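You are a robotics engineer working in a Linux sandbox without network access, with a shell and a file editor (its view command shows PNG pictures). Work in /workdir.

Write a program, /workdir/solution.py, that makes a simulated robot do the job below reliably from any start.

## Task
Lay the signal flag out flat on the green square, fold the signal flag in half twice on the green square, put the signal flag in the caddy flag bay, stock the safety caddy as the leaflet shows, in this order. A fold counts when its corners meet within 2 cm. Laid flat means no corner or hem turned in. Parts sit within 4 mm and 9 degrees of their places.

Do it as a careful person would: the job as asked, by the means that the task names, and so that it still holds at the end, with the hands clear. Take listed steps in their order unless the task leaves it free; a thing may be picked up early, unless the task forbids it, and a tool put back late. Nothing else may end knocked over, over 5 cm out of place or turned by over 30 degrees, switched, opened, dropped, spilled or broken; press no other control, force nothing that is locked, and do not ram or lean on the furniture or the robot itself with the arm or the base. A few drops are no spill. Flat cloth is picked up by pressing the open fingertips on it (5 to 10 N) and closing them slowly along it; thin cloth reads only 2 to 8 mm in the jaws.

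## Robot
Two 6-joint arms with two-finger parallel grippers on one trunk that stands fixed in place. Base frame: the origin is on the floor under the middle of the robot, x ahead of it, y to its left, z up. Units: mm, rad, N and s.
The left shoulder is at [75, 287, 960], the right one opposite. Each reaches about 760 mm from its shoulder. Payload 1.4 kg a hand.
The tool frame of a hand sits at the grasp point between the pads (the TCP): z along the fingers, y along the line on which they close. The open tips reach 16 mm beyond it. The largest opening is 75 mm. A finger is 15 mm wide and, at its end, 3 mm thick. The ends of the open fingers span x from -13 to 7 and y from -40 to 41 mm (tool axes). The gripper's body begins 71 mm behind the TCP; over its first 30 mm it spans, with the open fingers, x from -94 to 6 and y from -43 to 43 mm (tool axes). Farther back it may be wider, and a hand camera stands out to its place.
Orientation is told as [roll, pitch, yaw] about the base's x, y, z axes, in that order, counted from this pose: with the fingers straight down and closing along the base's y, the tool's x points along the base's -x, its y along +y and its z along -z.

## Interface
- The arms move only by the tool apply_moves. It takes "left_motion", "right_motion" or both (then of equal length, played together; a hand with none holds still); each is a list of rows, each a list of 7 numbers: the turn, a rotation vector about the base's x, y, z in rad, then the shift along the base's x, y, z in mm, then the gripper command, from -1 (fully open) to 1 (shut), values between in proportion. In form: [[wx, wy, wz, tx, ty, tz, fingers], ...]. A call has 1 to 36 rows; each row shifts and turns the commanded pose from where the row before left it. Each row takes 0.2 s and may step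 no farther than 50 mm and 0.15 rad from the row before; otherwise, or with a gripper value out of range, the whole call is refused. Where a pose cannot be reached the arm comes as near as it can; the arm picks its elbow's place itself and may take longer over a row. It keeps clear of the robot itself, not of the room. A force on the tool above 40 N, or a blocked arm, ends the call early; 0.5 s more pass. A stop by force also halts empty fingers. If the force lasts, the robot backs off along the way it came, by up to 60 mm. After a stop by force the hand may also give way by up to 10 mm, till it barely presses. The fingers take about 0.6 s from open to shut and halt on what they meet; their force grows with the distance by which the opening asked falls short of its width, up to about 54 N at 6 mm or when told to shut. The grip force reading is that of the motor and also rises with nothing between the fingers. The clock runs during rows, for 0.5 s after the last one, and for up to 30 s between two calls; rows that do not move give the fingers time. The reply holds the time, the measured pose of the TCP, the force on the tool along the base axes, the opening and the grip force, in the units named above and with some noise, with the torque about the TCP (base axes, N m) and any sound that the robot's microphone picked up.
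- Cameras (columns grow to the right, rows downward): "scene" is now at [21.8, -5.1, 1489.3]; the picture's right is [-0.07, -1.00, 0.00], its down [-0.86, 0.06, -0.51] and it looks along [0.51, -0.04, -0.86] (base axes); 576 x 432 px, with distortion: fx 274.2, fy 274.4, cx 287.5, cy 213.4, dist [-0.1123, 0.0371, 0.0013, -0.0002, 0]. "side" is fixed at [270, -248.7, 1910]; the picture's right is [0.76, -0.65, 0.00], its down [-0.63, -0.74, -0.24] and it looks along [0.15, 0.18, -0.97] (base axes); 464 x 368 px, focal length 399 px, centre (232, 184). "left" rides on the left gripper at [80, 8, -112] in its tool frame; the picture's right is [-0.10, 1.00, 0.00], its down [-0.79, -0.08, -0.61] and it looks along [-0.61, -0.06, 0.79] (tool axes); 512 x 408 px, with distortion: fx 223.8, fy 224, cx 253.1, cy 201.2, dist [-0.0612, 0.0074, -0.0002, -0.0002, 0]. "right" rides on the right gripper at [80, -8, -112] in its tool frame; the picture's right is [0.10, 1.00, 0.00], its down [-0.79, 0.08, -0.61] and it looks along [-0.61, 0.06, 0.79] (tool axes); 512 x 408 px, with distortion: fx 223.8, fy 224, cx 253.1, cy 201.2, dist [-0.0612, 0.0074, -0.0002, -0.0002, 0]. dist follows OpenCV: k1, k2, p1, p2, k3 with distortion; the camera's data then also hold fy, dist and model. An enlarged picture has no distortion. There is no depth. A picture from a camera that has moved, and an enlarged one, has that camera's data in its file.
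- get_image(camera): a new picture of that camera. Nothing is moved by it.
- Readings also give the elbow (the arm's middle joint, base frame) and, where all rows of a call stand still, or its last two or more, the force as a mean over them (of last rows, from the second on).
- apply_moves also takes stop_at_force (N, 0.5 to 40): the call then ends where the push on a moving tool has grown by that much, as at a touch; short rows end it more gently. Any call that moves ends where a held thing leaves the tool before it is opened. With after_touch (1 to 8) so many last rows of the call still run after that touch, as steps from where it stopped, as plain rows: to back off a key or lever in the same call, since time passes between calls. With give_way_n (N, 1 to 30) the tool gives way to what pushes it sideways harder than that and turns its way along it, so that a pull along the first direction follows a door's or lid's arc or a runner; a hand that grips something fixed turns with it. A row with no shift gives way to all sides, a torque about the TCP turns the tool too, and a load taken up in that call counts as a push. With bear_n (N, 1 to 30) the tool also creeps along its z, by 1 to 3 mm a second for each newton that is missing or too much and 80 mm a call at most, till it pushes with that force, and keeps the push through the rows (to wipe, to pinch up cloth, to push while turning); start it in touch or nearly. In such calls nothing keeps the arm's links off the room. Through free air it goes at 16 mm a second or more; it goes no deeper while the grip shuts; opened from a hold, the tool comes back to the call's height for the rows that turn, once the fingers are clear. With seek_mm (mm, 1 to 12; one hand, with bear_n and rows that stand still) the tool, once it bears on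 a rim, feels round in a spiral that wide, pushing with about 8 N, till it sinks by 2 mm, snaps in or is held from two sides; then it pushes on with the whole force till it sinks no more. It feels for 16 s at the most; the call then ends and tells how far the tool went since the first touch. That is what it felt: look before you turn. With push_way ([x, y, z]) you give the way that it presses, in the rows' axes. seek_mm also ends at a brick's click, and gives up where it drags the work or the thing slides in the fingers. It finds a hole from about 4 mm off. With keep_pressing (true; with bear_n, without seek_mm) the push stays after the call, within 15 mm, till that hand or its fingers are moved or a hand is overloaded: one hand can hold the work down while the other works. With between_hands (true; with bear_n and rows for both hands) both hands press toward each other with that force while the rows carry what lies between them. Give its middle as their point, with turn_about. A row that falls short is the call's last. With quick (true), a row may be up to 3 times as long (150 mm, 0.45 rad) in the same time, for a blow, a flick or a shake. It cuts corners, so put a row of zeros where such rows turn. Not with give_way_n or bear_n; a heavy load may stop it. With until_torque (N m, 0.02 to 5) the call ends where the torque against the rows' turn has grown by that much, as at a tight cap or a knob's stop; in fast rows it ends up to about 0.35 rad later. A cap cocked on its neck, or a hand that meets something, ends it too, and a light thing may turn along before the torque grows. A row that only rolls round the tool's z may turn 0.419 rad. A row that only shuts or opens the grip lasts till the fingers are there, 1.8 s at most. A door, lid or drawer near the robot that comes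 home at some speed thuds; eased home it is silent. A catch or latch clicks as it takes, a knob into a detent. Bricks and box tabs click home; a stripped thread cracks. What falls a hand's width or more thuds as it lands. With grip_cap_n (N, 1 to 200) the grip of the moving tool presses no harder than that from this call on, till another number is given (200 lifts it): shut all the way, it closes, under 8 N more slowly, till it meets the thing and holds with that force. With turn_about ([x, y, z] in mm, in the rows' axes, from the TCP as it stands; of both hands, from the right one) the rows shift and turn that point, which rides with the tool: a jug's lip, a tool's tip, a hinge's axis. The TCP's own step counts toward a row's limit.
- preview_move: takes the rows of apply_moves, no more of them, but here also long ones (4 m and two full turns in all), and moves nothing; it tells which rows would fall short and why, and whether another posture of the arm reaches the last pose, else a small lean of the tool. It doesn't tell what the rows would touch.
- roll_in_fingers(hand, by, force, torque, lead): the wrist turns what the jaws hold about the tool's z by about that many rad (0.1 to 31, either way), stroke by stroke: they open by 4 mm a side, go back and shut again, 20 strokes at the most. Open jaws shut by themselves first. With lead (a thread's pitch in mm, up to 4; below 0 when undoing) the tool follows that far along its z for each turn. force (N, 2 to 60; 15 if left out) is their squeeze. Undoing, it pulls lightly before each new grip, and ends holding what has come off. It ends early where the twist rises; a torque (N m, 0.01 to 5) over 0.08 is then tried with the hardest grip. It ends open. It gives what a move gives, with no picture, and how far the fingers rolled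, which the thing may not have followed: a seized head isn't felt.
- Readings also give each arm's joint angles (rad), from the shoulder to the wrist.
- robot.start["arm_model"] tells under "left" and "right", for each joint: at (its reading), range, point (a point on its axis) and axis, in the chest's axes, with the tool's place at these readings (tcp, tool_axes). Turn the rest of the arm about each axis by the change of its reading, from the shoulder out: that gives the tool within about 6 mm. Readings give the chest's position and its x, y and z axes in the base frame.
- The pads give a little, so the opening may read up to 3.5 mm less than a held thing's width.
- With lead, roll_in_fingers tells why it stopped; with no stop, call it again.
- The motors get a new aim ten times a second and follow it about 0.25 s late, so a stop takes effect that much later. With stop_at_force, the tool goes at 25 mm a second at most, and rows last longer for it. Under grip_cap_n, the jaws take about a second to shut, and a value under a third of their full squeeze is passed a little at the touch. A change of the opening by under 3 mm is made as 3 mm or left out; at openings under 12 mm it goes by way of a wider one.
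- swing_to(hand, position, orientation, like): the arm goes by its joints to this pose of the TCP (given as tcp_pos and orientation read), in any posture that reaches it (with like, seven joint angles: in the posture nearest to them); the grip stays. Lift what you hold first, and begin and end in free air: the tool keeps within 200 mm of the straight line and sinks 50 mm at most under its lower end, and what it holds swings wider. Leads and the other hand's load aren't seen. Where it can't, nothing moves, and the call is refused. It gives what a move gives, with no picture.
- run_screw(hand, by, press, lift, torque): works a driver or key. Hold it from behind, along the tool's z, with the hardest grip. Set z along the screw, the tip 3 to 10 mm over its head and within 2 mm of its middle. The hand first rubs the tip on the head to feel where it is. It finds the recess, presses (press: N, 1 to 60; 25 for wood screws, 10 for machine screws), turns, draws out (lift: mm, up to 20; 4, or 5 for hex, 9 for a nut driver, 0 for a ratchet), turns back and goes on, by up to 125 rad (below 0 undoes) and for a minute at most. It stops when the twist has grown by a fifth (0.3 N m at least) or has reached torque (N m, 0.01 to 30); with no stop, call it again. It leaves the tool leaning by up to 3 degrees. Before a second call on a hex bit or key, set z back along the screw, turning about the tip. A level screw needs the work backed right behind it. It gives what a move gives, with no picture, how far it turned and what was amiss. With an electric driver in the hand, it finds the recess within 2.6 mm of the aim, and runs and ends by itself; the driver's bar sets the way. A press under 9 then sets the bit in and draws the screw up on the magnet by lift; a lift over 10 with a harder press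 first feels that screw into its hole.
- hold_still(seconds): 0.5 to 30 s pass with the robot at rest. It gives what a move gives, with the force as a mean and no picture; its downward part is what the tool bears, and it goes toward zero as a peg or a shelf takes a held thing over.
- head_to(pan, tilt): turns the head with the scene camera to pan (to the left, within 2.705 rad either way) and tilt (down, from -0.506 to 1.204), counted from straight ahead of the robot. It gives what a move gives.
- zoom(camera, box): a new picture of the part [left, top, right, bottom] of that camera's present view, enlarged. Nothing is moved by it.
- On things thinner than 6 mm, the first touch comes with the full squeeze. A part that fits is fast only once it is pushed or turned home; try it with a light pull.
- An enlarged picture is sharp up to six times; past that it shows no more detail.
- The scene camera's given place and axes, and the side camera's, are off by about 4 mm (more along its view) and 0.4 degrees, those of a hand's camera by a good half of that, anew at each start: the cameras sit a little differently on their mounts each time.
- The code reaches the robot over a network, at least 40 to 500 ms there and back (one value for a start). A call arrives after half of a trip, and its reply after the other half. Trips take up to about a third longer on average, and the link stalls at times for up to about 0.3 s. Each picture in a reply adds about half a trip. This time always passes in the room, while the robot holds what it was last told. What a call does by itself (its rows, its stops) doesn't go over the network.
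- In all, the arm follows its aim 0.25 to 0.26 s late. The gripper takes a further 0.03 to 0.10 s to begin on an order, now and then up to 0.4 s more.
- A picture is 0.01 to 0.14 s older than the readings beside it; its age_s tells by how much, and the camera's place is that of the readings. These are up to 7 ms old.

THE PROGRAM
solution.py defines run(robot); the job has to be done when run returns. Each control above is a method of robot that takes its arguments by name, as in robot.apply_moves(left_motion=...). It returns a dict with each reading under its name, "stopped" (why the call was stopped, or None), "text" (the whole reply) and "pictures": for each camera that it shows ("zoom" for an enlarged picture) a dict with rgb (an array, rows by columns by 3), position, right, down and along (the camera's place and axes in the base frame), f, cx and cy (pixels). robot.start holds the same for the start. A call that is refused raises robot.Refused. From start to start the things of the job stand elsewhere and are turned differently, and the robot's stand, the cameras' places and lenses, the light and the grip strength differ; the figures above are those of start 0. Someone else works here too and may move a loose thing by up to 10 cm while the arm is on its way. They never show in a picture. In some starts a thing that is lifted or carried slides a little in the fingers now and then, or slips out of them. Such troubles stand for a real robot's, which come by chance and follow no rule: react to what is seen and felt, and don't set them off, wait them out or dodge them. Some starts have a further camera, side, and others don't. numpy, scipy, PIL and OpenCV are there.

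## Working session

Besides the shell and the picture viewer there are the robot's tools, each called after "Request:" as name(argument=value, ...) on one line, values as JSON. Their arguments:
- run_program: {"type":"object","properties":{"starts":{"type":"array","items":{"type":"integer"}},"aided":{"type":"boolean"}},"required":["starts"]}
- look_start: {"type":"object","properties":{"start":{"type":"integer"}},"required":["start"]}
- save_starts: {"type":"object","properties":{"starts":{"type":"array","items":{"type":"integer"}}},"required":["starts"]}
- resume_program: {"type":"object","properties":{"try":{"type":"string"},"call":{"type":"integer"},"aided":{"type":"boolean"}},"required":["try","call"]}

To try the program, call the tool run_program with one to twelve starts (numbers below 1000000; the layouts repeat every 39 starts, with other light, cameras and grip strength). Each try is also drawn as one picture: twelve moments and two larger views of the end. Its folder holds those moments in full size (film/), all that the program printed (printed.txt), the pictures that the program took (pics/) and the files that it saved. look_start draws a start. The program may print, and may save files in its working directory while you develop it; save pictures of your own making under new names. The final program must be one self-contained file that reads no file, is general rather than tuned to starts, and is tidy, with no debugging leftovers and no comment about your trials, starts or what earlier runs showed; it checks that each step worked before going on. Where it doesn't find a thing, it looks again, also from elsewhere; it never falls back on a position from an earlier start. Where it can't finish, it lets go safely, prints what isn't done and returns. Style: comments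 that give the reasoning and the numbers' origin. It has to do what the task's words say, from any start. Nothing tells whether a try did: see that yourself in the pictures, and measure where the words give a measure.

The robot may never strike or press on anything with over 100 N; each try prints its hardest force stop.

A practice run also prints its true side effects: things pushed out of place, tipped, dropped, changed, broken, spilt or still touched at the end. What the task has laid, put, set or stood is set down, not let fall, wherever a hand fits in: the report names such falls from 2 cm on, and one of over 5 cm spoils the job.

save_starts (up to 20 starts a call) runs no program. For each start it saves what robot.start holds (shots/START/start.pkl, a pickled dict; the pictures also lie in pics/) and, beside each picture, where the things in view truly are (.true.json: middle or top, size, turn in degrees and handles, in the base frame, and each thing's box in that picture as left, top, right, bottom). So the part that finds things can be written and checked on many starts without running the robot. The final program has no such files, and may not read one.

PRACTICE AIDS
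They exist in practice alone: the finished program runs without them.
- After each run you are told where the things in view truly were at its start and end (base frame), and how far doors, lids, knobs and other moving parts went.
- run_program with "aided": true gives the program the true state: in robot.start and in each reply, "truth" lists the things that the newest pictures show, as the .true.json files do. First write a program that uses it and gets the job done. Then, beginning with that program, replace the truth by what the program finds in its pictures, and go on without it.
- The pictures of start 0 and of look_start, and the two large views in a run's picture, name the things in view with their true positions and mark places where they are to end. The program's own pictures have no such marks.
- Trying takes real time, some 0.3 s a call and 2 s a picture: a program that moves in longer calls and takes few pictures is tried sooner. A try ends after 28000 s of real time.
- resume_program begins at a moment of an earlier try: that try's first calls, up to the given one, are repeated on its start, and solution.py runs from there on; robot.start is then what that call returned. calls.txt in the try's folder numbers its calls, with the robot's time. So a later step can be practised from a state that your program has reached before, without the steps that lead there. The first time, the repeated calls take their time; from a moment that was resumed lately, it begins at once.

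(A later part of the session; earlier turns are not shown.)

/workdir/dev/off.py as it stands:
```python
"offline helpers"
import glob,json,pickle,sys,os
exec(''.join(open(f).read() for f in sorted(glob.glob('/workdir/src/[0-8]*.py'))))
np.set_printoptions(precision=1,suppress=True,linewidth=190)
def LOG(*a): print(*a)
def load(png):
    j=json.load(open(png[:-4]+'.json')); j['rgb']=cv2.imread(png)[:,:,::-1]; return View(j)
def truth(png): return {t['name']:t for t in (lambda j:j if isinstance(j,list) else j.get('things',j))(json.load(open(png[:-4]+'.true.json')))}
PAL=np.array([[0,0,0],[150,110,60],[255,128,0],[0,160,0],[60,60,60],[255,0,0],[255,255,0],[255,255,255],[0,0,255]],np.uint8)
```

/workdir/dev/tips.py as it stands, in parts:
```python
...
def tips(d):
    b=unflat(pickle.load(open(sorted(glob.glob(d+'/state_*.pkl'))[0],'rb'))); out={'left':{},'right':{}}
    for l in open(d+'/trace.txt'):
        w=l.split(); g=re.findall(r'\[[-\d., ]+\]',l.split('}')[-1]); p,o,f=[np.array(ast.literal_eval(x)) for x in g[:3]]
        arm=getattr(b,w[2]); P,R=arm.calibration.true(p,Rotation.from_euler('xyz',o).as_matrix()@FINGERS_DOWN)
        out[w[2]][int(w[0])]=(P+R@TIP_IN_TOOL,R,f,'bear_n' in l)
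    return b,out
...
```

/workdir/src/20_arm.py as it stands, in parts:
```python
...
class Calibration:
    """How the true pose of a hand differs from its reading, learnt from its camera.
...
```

View /workdir/v/m.png

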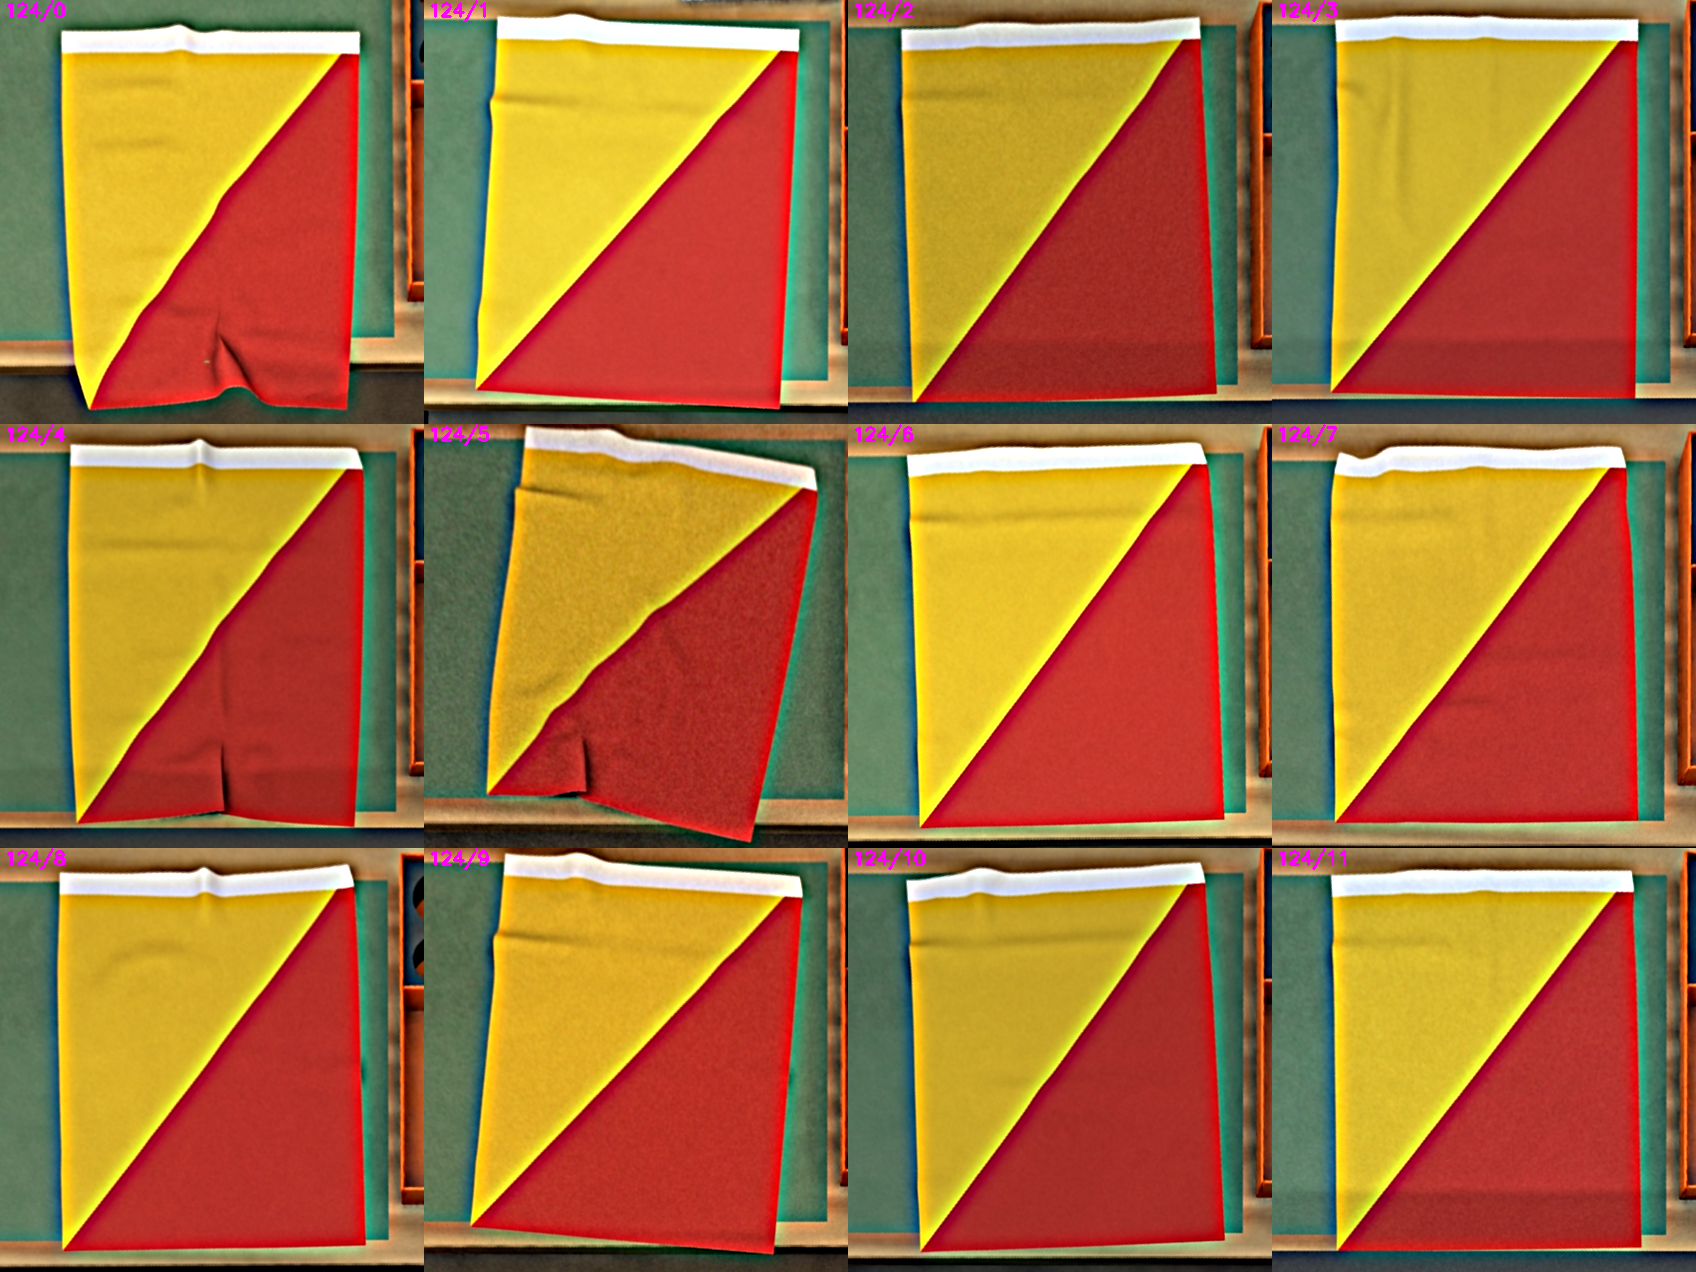

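```bash
cd /workdir && for s in 2 7 10; do echo == $s; grep -B3 -A2 "out of reach" runs/122_start$s/log.txt | cut -c1-170; n=$(grep "out of reach" runs/122_start$s/log.txt | head -1| awk '{print substr($2,2)}'); awk -v n=$n '$1>=n-1 && $1<=n+1' runs/122_start$s/trace.txt | cut -c1-420; done
```

```text
== 2
 578 #142 MARK placed
 578 #142 slack 27.0 1.0
 590 #147 down [-1.53 -0.69  1.28] [ 0.45 -0.17  9.51]
 594 #148 STOPPED out of reach
 594 #148 glided [19.63 -1.76  1.47] [3.6 0.7 6.7]
 602 #152 SPREAD [399.  68.   1.] reach [372, 370, 368, 364, 358]  err [ 6.9 -1.9 -0.9] | 250,256,0 255,-117,0 557,-96,0 522,265,0 top 29 open 0.96
147 352.6 left 4 {'bear_n': 3, 'push_way': [0, 0, -1]} [274.1, 225.5, 757.8] [-0.056, -0.07, -0.207] [0.4, -0.9, 4.0] [0.01, -0.02, 0.04] 0.0 39.3 None []
148 354.7 left 13 {'bear_n': 3, 'push_way': [0, 0, -1]} [262.6, 223.6, 758.1] [-0.044, -0.089, -0.223] [3.6, 0.7, 6.7] [0.0, 0.06, -0.01] 0.0 39.3 None ["left hand out of reach, approached as far as the arm can: row 7 (row 7: the arm would meet the robot's body; short by 2.0 mm and 0.0 rad)"]
149 356.6 left 6 {} [259.0, 224.1, 777.8] [-0.044, -0.077, -0.218] [-0.4, 0.6, -2.2] [0.05, -0.02, -0.03] 0.0 39.4 None []
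== 7
1070 #205    hang 519,72,71 521,50,66 518,38,72 496,71,66 top 232 open 0.05 Bw -22 Cw -33
1086 #206 carried [390.3  263.71 932.52] 2.4
1146 #208 carried [389.58 -72.23 766.66] 2.4
1166 #210 STOPPED out of reach
1184 #213 FOLDED [398. -45.   1.] [122. 152.] 459,29,1 452,35,1 447,29,0 436,35,7 top 30 open 0.18 {'AD': 25, 'BC': 8, 'AB': 9, 'DC': 14, 'AC': 12, 'BD': 17}
1184 #213 MARK two
209 517.9 left 5 {} [392.4, -72.7, 780.2] [-0.016, -0.018, 0.044] [1.8, -1.6, 0.3] [-0.01, 0.0, -0.01] 29.5 0.1 None []
210 519.3 left 7 {} [395.1, -82.2, 823.6] [-0.035, -0.033, 0.045] [0.5, 1.1, 0.3] [0.0, 0.0, -0.02] 29.5 0.0 None ['left hand out of reach, approached as far as the arm can: row 4 (row 4: joint 4 at its end (1 is at the shoulder); short by 6.0 mm and 0.0 rad)']
211 525.5 left 27 {} [116.3, 617.7, 975.0] [0.016, -0.222, 1.477] [1.4, 1.9, 0.9] [0.02, -0.02, 0.01] 29.5 0.0 None []
== 10
 690 #164 slack 3.0 305.0
 690 #164 MARK flat
 690 #164 spots [430.92 328.63] [434.69  16.64]
 705 #169 STOPPED out of reach
 708 #170 down [ 0.11 -1.66  0.52] [-1.74  0.54  8.39] [ 0.3  -5.85 32.56] [-5.34  1.66 23.4 ]
 744 #173 pinched 2.0 0.8
168 407.1 left 4 {} [433.0, 325.9, 762.2] [0.072, -0.03, 1.623] [0.1, -0.7, 1.4] [0.02, 0.04, 0.0] 56.4 0.2 None []
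168 407.1 right 4 {} [419.6, 17.9, 757.9] [0.015, 0.122, 1.601] [-7.3, 2.3, 30.0] [0.28, -0.73, 0.11] 55.2 0.1 None []
169 408.2 left 4 {} [432.3, 326.3, 754.3] [0.072, -0.03, 1.625] [0.8, -0.1, 1.1] [0.0, 0.01, 0.01] 56.4 0.0 None ["right hand out of reach, approached as far as the arm can: row 2 (row 2: the arm can't take that pose from this posture; short by 7.0 mm and 0.0 rad)"]
169 408.2 right 4 {} [418.8, 16.8, 751.9] [0.021, 0.145, 1.599] [-8.0, 3.0, 37.2] [0.33, -0.91, 0.14] 55.2 0.1 None ["right hand out of reach, approached as far as the arm can: row 2 (row 2: the arm can't take that pose from this posture; short by 7.0 mm and 0.0 rad)"]
170 409.7 left 4 {'bear_n': 7, 'push_way': [0, 0, -1]} [432.4, 324.8, 752.1] [0.071, -0.018, 1.626] [-4.0, 0.7, 11.6] [0.1, -0.4, 0.05] 56.1 0.0 None []
170 409.7 right 4 {'bear_n': 7, 'push_way': [0, 0, -1]} [425.0, 20.3, 761.6] [-0.001, 0.12, 1.592] [-4.0, 0.5, 13.7] [0.01, -0.32, -0.02] 55.7 0.1 None []
```

```bash
cd /workdir && grep "sight right\|down" runs/122_start10/log.txt | cut -c1-190; awk '$1>=164 && $1<=178' runs/122_start10/trace.txt | grep right | cut -c1-200 | grep -v "^... [0-9.]* left"; python3 - <<'E'
exec(open('/workdir/dev/tips.py').read().split("if __name__")[0])
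b,T=tips('runs/122_start10')
print(np.round(b.right.calibration.x/Calibration.SPREAD,1))
for k in sorted(T['right']):
    if 160<k<180: p,R,f,_=T['right'][k]; print(k,p,np.degrees(np.arccos(-R[2,2])).round(1),R[:,1]*100)
E
```

```text
  49 #38 sight right [ 389.33 -246.65  998.53] 114 117 [ 1.15 -1.42  0.07] [ -1.9  -10.49   4.07] [1.44 2.13 1.44]
  51 #41 sight right [ 483.54 -280.65  960.64] 173 179 [ 3.68  1.59 -7.78] [  0.03 -16.86   3.34] [0.91 0.71 0.52]
  55 #44 sight right [ 350.31 -194.1   911.05] 78 89 [ 1.34  0.8  -0.87] [-1.97  8.38 -3.64] [0.79 0.9  0.29]
  58 #47 sight right [ 512.1  -167.46  911.04] 57 75 [9.88 0.54 5.1 ] [ -5.04 -32.22  16.69] [1.38 1.16 0.57]
  62 #50 sight right [391.08  11.88 909.26] 70 74 [-1.38  0.25  0.64] [-6.72  9.57 -3.48] [1.23 0.82 1.21]
  64 #53 sight right [329.86 -68.14 889.03] 163 173 [-1.32  0.53  0.63] [-3.22  3.74 -9.34] [0.28 0.5  0.51]
  68 #56 sight right [ 472.42 -187.72  871.53] 42 48 [-0.46  0.52  0.68] [ 11.91   2.64 -11.23] [1.27 1.86 0.42]
  89 #66 down [-0.83 -0.53  1.17] [-0.47 -0.08  5.89]
 122 #76 down [0.21 0.   2.67] [-0.74  0.55  6.81]
 227 #89 down [0.34 0.71 1.76] [-0.02 -1.21  6.23]
 258 #99 down [-0.41  0.7   1.26] [-1.13  0.6   4.83]
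 292 #109 down [-0.76  0.06  1.55] [-1.61 -0.05  7.03]
 354 #120 down [ 0.01 -0.43  1.09] [ 1.91 -1.12  7.36] [-0.86  1.03 20.44] [-0.44  2.78 21.82]
 532 #137 down [-0.5  -0.27  2.11] [-5.1   1.74  5.22]
 595 #148 down [-1.11  0.58  1.75] [ 0.56 -1.32  6.81]
 642 #159 down [-0.35  0.4   1.34] [ 1.05 -0.77  6.35]
 708 #170 down [ 0.11 -1.66  0.52] [-1.74  0.54  8.39] [ 0.3  -5.85 32.56] [-5.34  1.66 23.4 ]
 870 #189 down [-2.17 -0.08  1.87] [-1.33  1.67  8.46]
1188 #218 down [-1.11 -0.01  0.17] [-2.04  0.36  5.41]
1216 #226 down [-0.92  1.14  0.65] [-0.46 -0.92  5.51]
166 403.9 right 29 {} [424.7, 29.2, 794.4] [-0.014, 0.047, 1.606] [-3.3, -2.1, 0.0] [0.03, 0.04, -0.01] 56.0 0.1 None []
167 405.5 right 4 {} [416.8, 19.0, 762.9] [0.007, 0.079, 1.608] [-0.4, 3.1, 11.7] [0.06, -0.24, 0.08] 55.7 0.0 None []
168 407.1 right 4 {} [419.6, 17.9, 757.9] [0.015, 0.122, 1.601] [-7.3, 2.3, 30.0] [0.28, -0.73, 0.11] 55.2 0.1 None []
169 408.2 right 4 {} [418.8, 16.8, 751.9] [0.021, 0.145, 1.599] [-8.0, 3.0, 37.2] [0.33, -0.91, 0.14] 55.2 0.1 None ["right hand out of reach, approached as far as the arm can: row 2 (row 2: the arm c
170 409.7 right 4 {'bear_n': 7, 'push_way': [0, 0, -1]} [425.0, 20.3, 761.6] [-0.001, 0.12, 1.592] [-4.0, 0.5, 13.7] [0.01, -0.32, -0.02] 55.7 0.1 None []
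171 414.5 right 11 {'bear_n': 7, 'push_way': [0, 0, -1]} [435.3, 24.9, 762.5] [-0.033, 0.094, 1.602] [0.4, -1.0, 6.6] [0.01, -0.07, -0.01] 17.9 0.1 None []
172 420.3 right 1 {} [435.1, 25.6, 762.1] [-0.033, 0.091, 1.604] [-0.2, -0.7, 8.2] [0.02, -0.04, -0.06] 1.3 1.2 None []
173 422.4 right 6 {} [430.7, 28.2, 773.4] [-0.012, 0.066, 1.606] [1.8, 2.4, -1.1] [-0.04, -0.01, -0.02] 0.8 0.1 None []
175 428.5 right 24 {} [510.3, 24.6, 872.4] [-0.443, -0.042, 1.637] [0.7, 1.7, 0.4] [-0.02, 0.08, -0.03] 0.8 0.0 None []
177 435.8 right 30 {} [325.6, 16.8, 768.5] [-0.627, -0.035, 1.674] [0.4, 0.3, 1.7] [-0.02, 0.07, 0.03] 0.8 0.0 None []
[-1.6  0.5 -0.1  1.3  1.1 -0.1 -3.7  0.   0.5  1.   0.9  0.  -0.7  0.3 -0.1  1.1 -0.4 -0.6  0.6 -0.7 -1.1]
166 [432.4  18.2 805. ] 0.4 [-100.     0.1    0.1]
167 [426.1  10.  772.2] 2.0 [-100.     0.     2.2]
168 [429.4   8.7 768.2] 4.3 [-100.     1.     2.9]
169 [429.    7.8 762.5] 5.6 [-99.9   1.4   3.4]
170 [435.   10.8 772.6] 3.8 [-100.     1.7    1.3]
171 [445.8  15.4 774. ] 2.5 [-100.     0.4   -2. ]
172 [445.7  16.2 773.7] 2.4 [-100.     0.2   -2. ]
173 [440.   18.5 785.1] 0.7 [-100.     0.1    0.1]
175 [520.9   8.8 879.2] 25.2 [-90.9  -0.4 -41.6]
177 [343.5   8.  751.8] 33.7 [-83.3  -3.9 -55.2]
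179 [347.5   9.  755.4] 35.1 [-82.   -2.6 -57.2]
```

```bash
cd /workdir; wc -l src/*.py dev/devhead.py; cat tools/b.sh; cat src/00_head.py src/10_geometry.py
```

```text
   40 src/00_head.py
  280 src/10_geometry.py
  319 src/20_arm.py
  170 src/30_bench.py
  119 src/40_flag.py
  441 src/50_cloth.py
  124 dev/devhead.py
 1493 total
#!/bin/bash
# build a development solution: modules + the given experiment
cd /workdir; cat src/[0-8]*.py dev/devhead.py "$@" > solution.py; python3 -m py_compile solution.py
"""Flatten and fold the signal flag, stow it, and stock the safety caddy."""
import copy
import math

import cv2
import numpy as np
from scipy import ndimage
from scipy.optimize import least_squares
from scipy.spatial.transform import Rotation

# ---------------------------------------------------------------------------
# The things of the job. Lengths are in mm and were measured in enlarged
# pictures. Where the things stand is always found anew.
# ---------------------------------------------------------------------------
TABLE = 740.0                    # height of the bench top
SQUARE = (360.0, 440.0)          # green square: depth, width
BENCH_FRONT, BENCH_LEFT = -190.0, 570.0   # the bench's edges, from the middle of the square
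FLAG = (305.0, 381.0)            # along the hoist, and from hoist to fly
BAND = 22.0                      # width of the white band at the hoist
# The caddy's own x points from the flag bay to the foam, its y to the left.
CADDY = (320.0, 234.0)
RIM, FOAM, FLOOR = 40.0, 34.0, 4.0   # heights over the bench
BAY_MIDDLE, BAY = (-63.0, 0.0), (184.0, 224.0)
HOLES = {                        # x, y, radius; who goes where is the leaflet's "from above"
    "signal horn": (122.2, 80.0, 24.5),
    "flashlight": (122.2, 18.0, 18.5),
    "spare plug tube": (122.2, -36.1, 14.5),
    "shear pin tube": (122.2, -86.1, 12.5),
    "large bung": (63.2, 83.0, 21.5),
    "medium bung": (63.2, 24.0, 16.5),
    "small bung": (63.2, -26.1, 11.5),
    "patch tub": (63.2, -82.1, 20.0),
}
UP = np.array([0.0, 0.0, 1.0])


class Failed(Exception):
    """A step did not work and cannot be mended."""


# ---------------------------------------------------------------------------
# Geometry and cameras
# ---------------------------------------------------------------------------
def turn(vector):
    """Rotation matrix of a rotation vector."""
    return cv2.Rodrigues(np.asarray(vector, float))[0]


def turn_of(matrix):
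    """Rotation vector of a rotation matrix."""
    return Rotation.from_matrix(matrix).as_rotvec()


def unit(v):
    v = np.asarray(v, float)
    return v / (np.linalg.norm(v, axis=-1, keepdims=True) + 1e-12)


def length(v):
    return float(np.linalg.norm(v))


def wrap(angle, period=2 * math.pi):
    return (angle + period / 2) % period - period / 2


def heading(v):
    return math.atan2(v[1], v[0])


def toward(angle):
    return np.array([math.cos(angle), math.sin(angle)])


def at_height(xy, height):
    """The 3D point(s) at this height over the bench."""
    xy = np.asarray(xy, float)[..., :2]
    return np.concatenate([xy, np.full(xy.shape[:-1] + (1,), TABLE + height)], -1)


def placed(pose, xy):
    """Where points of a thing lie whose pose on the bench is (x, y, yaw)."""
    c, s = math.cos(pose[2]), math.sin(pose[2])
    return np.asarray(xy, float) @ np.array([[c, s], [-s, c]]) + pose[:2]


def local(pose, xy):
    """The inverse of placed()."""
    c, s = math.cos(pose[2]), math.sin(pose[2])
    return (np.asarray(xy, float)[..., :2] - pose[:2]) @ np.array([[c, -s], [s, c]])


def box_corners(size, margin=0.0):
    """Corners of a rectangle, anticlockwise from the far left one."""
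    return np.array([[1, 1], [-1, 1], [-1, -1], [1, -1]]) * (np.array(size) / 2 + margin)


WOOD, ORANGE, GREEN, DARK, RED, YELLOW, PALE, BLUE = range(1, 9)


def colour_classes(rgb):
    """Class of each pixel. Hue (degrees) keeps the things apart in any light:
    red 1-8, orange 17-23, wood 30-41, yellow 44-56, green 84-146, blue about 218."""
    smooth = cv2.GaussianBlur(rgb, (0, 0), 0.9).astype(np.float32) / 255
    hue, sat, val = cv2.split(cv2.cvtColor(smooth, cv2.COLOR_RGB2HSV))
    hue = np.where(hue > 330, hue - 360, hue)
    classes = np.zeros(hue.shape, np.uint8)
    classes[(sat < 0.32) & (val < 0.42)] = DARK
    classes[val < 0.13] = DARK
    classes[(sat < 0.3) & (val >= 0.42)] = PALE
    lit = val > 0.18
    classes[lit & (hue > 26) & (hue < 46) & (sat >= 0.32) & (sat < 0.7)] = WOOD
    classes[lit & (hue > 12) & (hue <= 26) & (sat > 0.55)] = ORANGE
    classes[lit & (hue <= 12) & (sat > 0.5)] = RED
    classes[lit & (hue > 36) & (hue < 64) & (sat > np.interp(hue, [40, 46], [0.7, 0.52]))] = YELLOW
    classes[(val > 0.22) & (hue > 68) & (hue < 175) & (sat > 0.12) & (classes != PALE)] = GREEN
    classes[(hue > 68) & (hue < 175) & (sat > 0.12) & (val >= 0.42) & (val < 0.78)] = GREEN
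    classes[lit & (hue > 200) & (hue < 245) & (sat > 0.35)] = BLUE
    return classes


def sample(image, uv, smooth=True):
    """Values of an image at pixel positions of any shape; 0 outside it."""
    flat = np.clip(uv, -1e4, 1e4).reshape(-1, 2).astype(np.float32)
    count = len(flat)
    flat = np.vstack([flat, np.zeros((-count % 256 + 256, 2), np.float32)])  # remap wants a 2D block
    out = cv2.remap(image, flat.reshape(-1, 256, 2), None,
                    cv2.INTER_LINEAR if smooth else cv2.INTER_NEAREST)
    return out.reshape(len(flat), -1)[:count].reshape(uv.shape[:-1] + image.shape[2:])


class View:
    """A picture with its camera: place p and axes R (columns right, down, along)."""

    def __init__(self, picture):
        self.rgb = np.ascontiguousarray(picture["rgb"])
        self.p = np.array(picture["position"], float)
        axes = np.array([picture["right"], picture["down"], picture["along"]], float).T
        self.R = Rotation.from_matrix(axes).as_matrix()
        self.f = np.array([picture["f"], picture.get("fy", picture["f"])], float)
        self.centre = np.array([picture["cx"], picture["cy"]], float)
        self.dist = np.array(picture.get("dist", np.zeros(5)), float)
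        self.size = np.array(self.rgb.shape[1::-1])
        self.classes = colour_classes(self.rgb)
        self.smooth = cv2.GaussianBlur(self.rgb.astype(np.float32), (0, 0), 0.7)

    def at(self, p, R):
        """The same picture, taken to be from another pose."""
        view = copy.copy(self)
        view.p, view.R = p, R
        return view

    def nudged(self, step):
        """The same picture, its camera turned by step[:3] and shifted by step[3:6]."""
        return self.at(self.p + step[3:6], turn(step[:3]) @ self.R)

    def project(self, points):
        q = (np.asarray(points, float) - self.p) @ self.R
        # Points far off the axis are kept out there: the lens model folds them back.
        depth = np.maximum(q[..., 2], 0.5 * np.hypot(q[..., 0], q[..., 1]) + 1e-6)
        x, y = q[..., 0] / depth, q[..., 1] / depth
        k1, k2, p1, p2, k3 = self.dist
        r = x * x + y * y
        bent = np.stack([x * k + 2 * p1 * x * y + p2 * (r + 2 * x * x),
                         y * k + p1 * (r + 2 * y * y) + 2 * p2 * x * y], -1)
        return bent * self.f + self.centre

    def inside(self, uv, border=0):
        return np.all((uv >= border) & (uv <= self.size - 1 - border), -1)

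    def hide(self, polygon):
        """Take a polygon (pixels) out of all measurements."""
        cv2.fillPoly(self.classes, [np.round(np.clip(polygon, -1e4, 1e4)).astype(np.int32)], 0)


class Plan:
    """A picture redrawn as a map of the level plane at some height; rows run along x."""

    def __init__(self, view, low, high, height, step):
        self.low, self.step = np.array(low, float), step
        self.xy = np.stack(np.meshgrid(np.arange(low[0], high[0], step),
                                       np.arange(low[1], high[1], step), indexing="ij"), -1)
        uv = view.project(at_height(self.xy, height))
        self.rgb = sample(view.smooth, uv)
        self.classes = sample(view.classes, uv, smooth=False)

    def mask(self, *classes):
        return np.isin(self.classes, classes)

    def best_match(self, layers, yaws, reach):
        """The pose (x, y, yaw) and score at which a pattern fits best.
        Each layer is a mask with a function that weighs the pattern's own points."""
        ticks = np.arange(-round(reach / self.step), round(reach / self.step) + 1) * self.step
        grid = np.stack(np.meshgrid(ticks, ticks, indexing="ij"), -1)
        best = (None, -np.inf)
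        for yaw in yaws:
            own = local(np.array([0, 0, yaw]), grid)
            score = sum(cv2.filter2D(mask.astype(np.float32), -1, weigh(own).astype(np.float32),
                                     borderType=cv2.BORDER_CONSTANT) for mask, weigh in layers)
            cell = np.unravel_index(score.argmax(), score.shape)
            if score[cell] * self.step ** 2 > best[1]:
                best = (np.array([*self.xy[cell], yaw]), score[cell] * self.step ** 2)
        return best


def within(own, size, margin=0.0, middle=(0.0, 0.0)):
    """Which points lie in a rectangle."""
    return np.all(np.abs(own - middle) <= np.array(size) / 2 + margin, -1)


# ---------------------------------------------------------------------------
# Fitting outlines to pictures
# ---------------------------------------------------------------------------
class Outline:
    """Points on edges. Each has the edge's direction, the way out of the thing, and
    the colour classes to be met inside and outside (as bit sets)."""

    def __init__(self, points, along, out, inner, outer):
        self.points = np.asarray(points, float)
        self.along, self.out = (np.broadcast_to(v, self.points.shape) for v in (along, out))
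        self.inner, self.outer = (
            np.full(len(points), sum(1 << c for c in classes)) for classes in (inner, outer))

    def __add__(self, other):
        both = copy.copy(self)
        for name, value in vars(self).items():
            setattr(both, name, np.concatenate([value, getattr(other, name)]))
        return both

    def __radd__(self, zero):
        return self


def straight_edge(a, b, inner, outer, count=56):
    """A level edge from a to b with the thing on its left."""
    share = (np.arange(1, count) / count)[:, None]
    along = unit(b - a)
    return Outline(a + share * (b - a), along, np.cross(along, UP), inner, outer)


def square_outline(pose):
    corners = at_height(placed(pose, box_corners(SQUARE)), 0)
    return sum(straight_edge(corners[i - 1], corners[i], [GREEN], [WOOD]) for i in range(4))


def caddy_outline(pose, eye):
    """The rims of the holes, and the caddy's outline as it shows from the eye."""
    angles = np.arange(32) * math.pi / 16
    out = np.c_[np.cos(angles), np.sin(angles), 0 * angles]
    edges = [Outline(at_height(placed(pose, hole[:2]), FOAM) + hole[2] * out, np.cross(UP, out),
                     out, [DARK, ORANGE], [DARK]) for hole in HOLES.values()]
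    corners = placed(pose, box_corners(CADDY))
    for i in range(4):
        a, b = corners[i - 1], corners[i]
        # A wall that faces the eye ends at its foot, any other at its rim.
        faces_eye = np.dot([b[1] - a[1], a[0] - b[0]], eye[:2] - a) > 0
        height = 0 if faces_eye else RIM
        edges.append(straight_edge(at_height(a, height), at_height(b, height), [ORANGE], [WOOD, GREEN]))
    return sum(edges)


def find_edges(view, outline, reach):
    """Look up to reach pixels across each outline point for the edge that it stands for.
    Gives which were found, where (pixels), and the edges' outward normals."""
    uv = view.project(outline.points)
    along = unit(view.project(outline.points + 0.5 * outline.along) - uv)
    normal = np.c_[along[:, 1], -along[:, 0]]
    outward = view.project(outline.points + 0.5 * outline.out) - uv
    normal *= np.where((normal * outward).sum(1) < 0, -1, 1)[:, None]
    offsets = np.arange(-reach - 4, reach + 4.01, 0.5)
    probes = uv[:, None] + normal[:, None] * offsets[:, None]
    profile = sum(sample(view.smooth, probes + k * along[:, None]) for k in (-1.5, 0, 1.5)) / 3
    slope = 2 * np.linalg.norm(ndimage.gaussian_filter1d(profile, 1.5, axis=1, order=1), axis=2)
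    bits = 1 << sample(view.classes, probes, smooth=False).astype(int)
    # The colours are read 3 px (6 probes) to either side, clear of the blur.
    right_colours = ((np.roll(bits, 6, 1) & outline.inner[:, None] > 0)
                     & (np.roll(bits, -6, 1) & outline.outer[:, None] > 0))
    peak = (slope > np.roll(slope, 1, 1)) & (slope >= np.roll(slope, -1, 1)) & (slope > 3.5)
    # Grain makes slopes of up to about 3 levels a pixel; from 12 on an edge is beyond doubt.
    merit = np.where(peak & right_colours & (np.abs(offsets) <= reach),
                     np.minimum(slope, 12) * np.exp(-(offsets / reach) ** 2), 0)
    best = np.clip(merit.argmax(1), 1, len(offsets) - 2)
    a, b, c = (slope[np.arange(len(uv)), best + k] for k in (-1, 0, 1))
    offset = offsets[best] + np.clip(0.25 * (a - c) / np.minimum(a - 2 * b + c, -1e-6), -0.5, 0.5)
    spot = uv + normal * offset[:, None]
    return (merit.max(1) > 0) & view.inside(spot, 4), spot, normal


class Fit:
    """Fits numbers x so that outlines meet the edges in their pictures.
    scene(x) gives a list of (view, outline); spread tells how far from start x may be."""

    PIXEL_NOISE = 0.6   # three times the scatter, as neighbouring points err alike

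    def __init__(self, scene, start, spread, reaches=(12, 8, 5, 3, 2)):
        start, spread = np.array(start, float), np.array(spread, float)
        self.x = start
        for reach in reaches:
            edges = [find_edges(view, outline, reach) for view, outline in scene(self.x)]

            def misses(x):
                return np.concatenate([
                    ((view.project(outline.points[found]) - spot[found]) * normal[found]).sum(1)
                    for (view, outline), (found, spot, normal) in zip(scene(x), edges)])

            for _ in range(3):   # Gauss-Newton; Cauchy weights shut out false edges
                self.miss = misses(self.x)
                slopes = np.array([(misses(self.x + step) - self.miss) * 1e3
                                   for step in np.diag(spread) * 1e-3]).reshape(len(start), -1).T
                weight = 1 / (1 + (self.miss / (0.25 * reach)) ** 2) / self.PIXEL_NOISE ** 2
                firmness = slopes.T @ (slopes * weight[:, None])
                pull = slopes.T @ (weight * self.miss) + (self.x - start) / spread
                self.x = self.x - spread * np.linalg.solve(firmness + np.eye(len(start)), pull)
        self.information = firmness / np.outer(spread, spread)
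        self.doubt = spread * np.sqrt(np.diag(np.linalg.inv(firmness + np.eye(len(start)))))
        self.found = np.concatenate([found for found, _, _ in edges])
        self.agreeing = int((np.abs(self.miss) < 1.0).sum())
```

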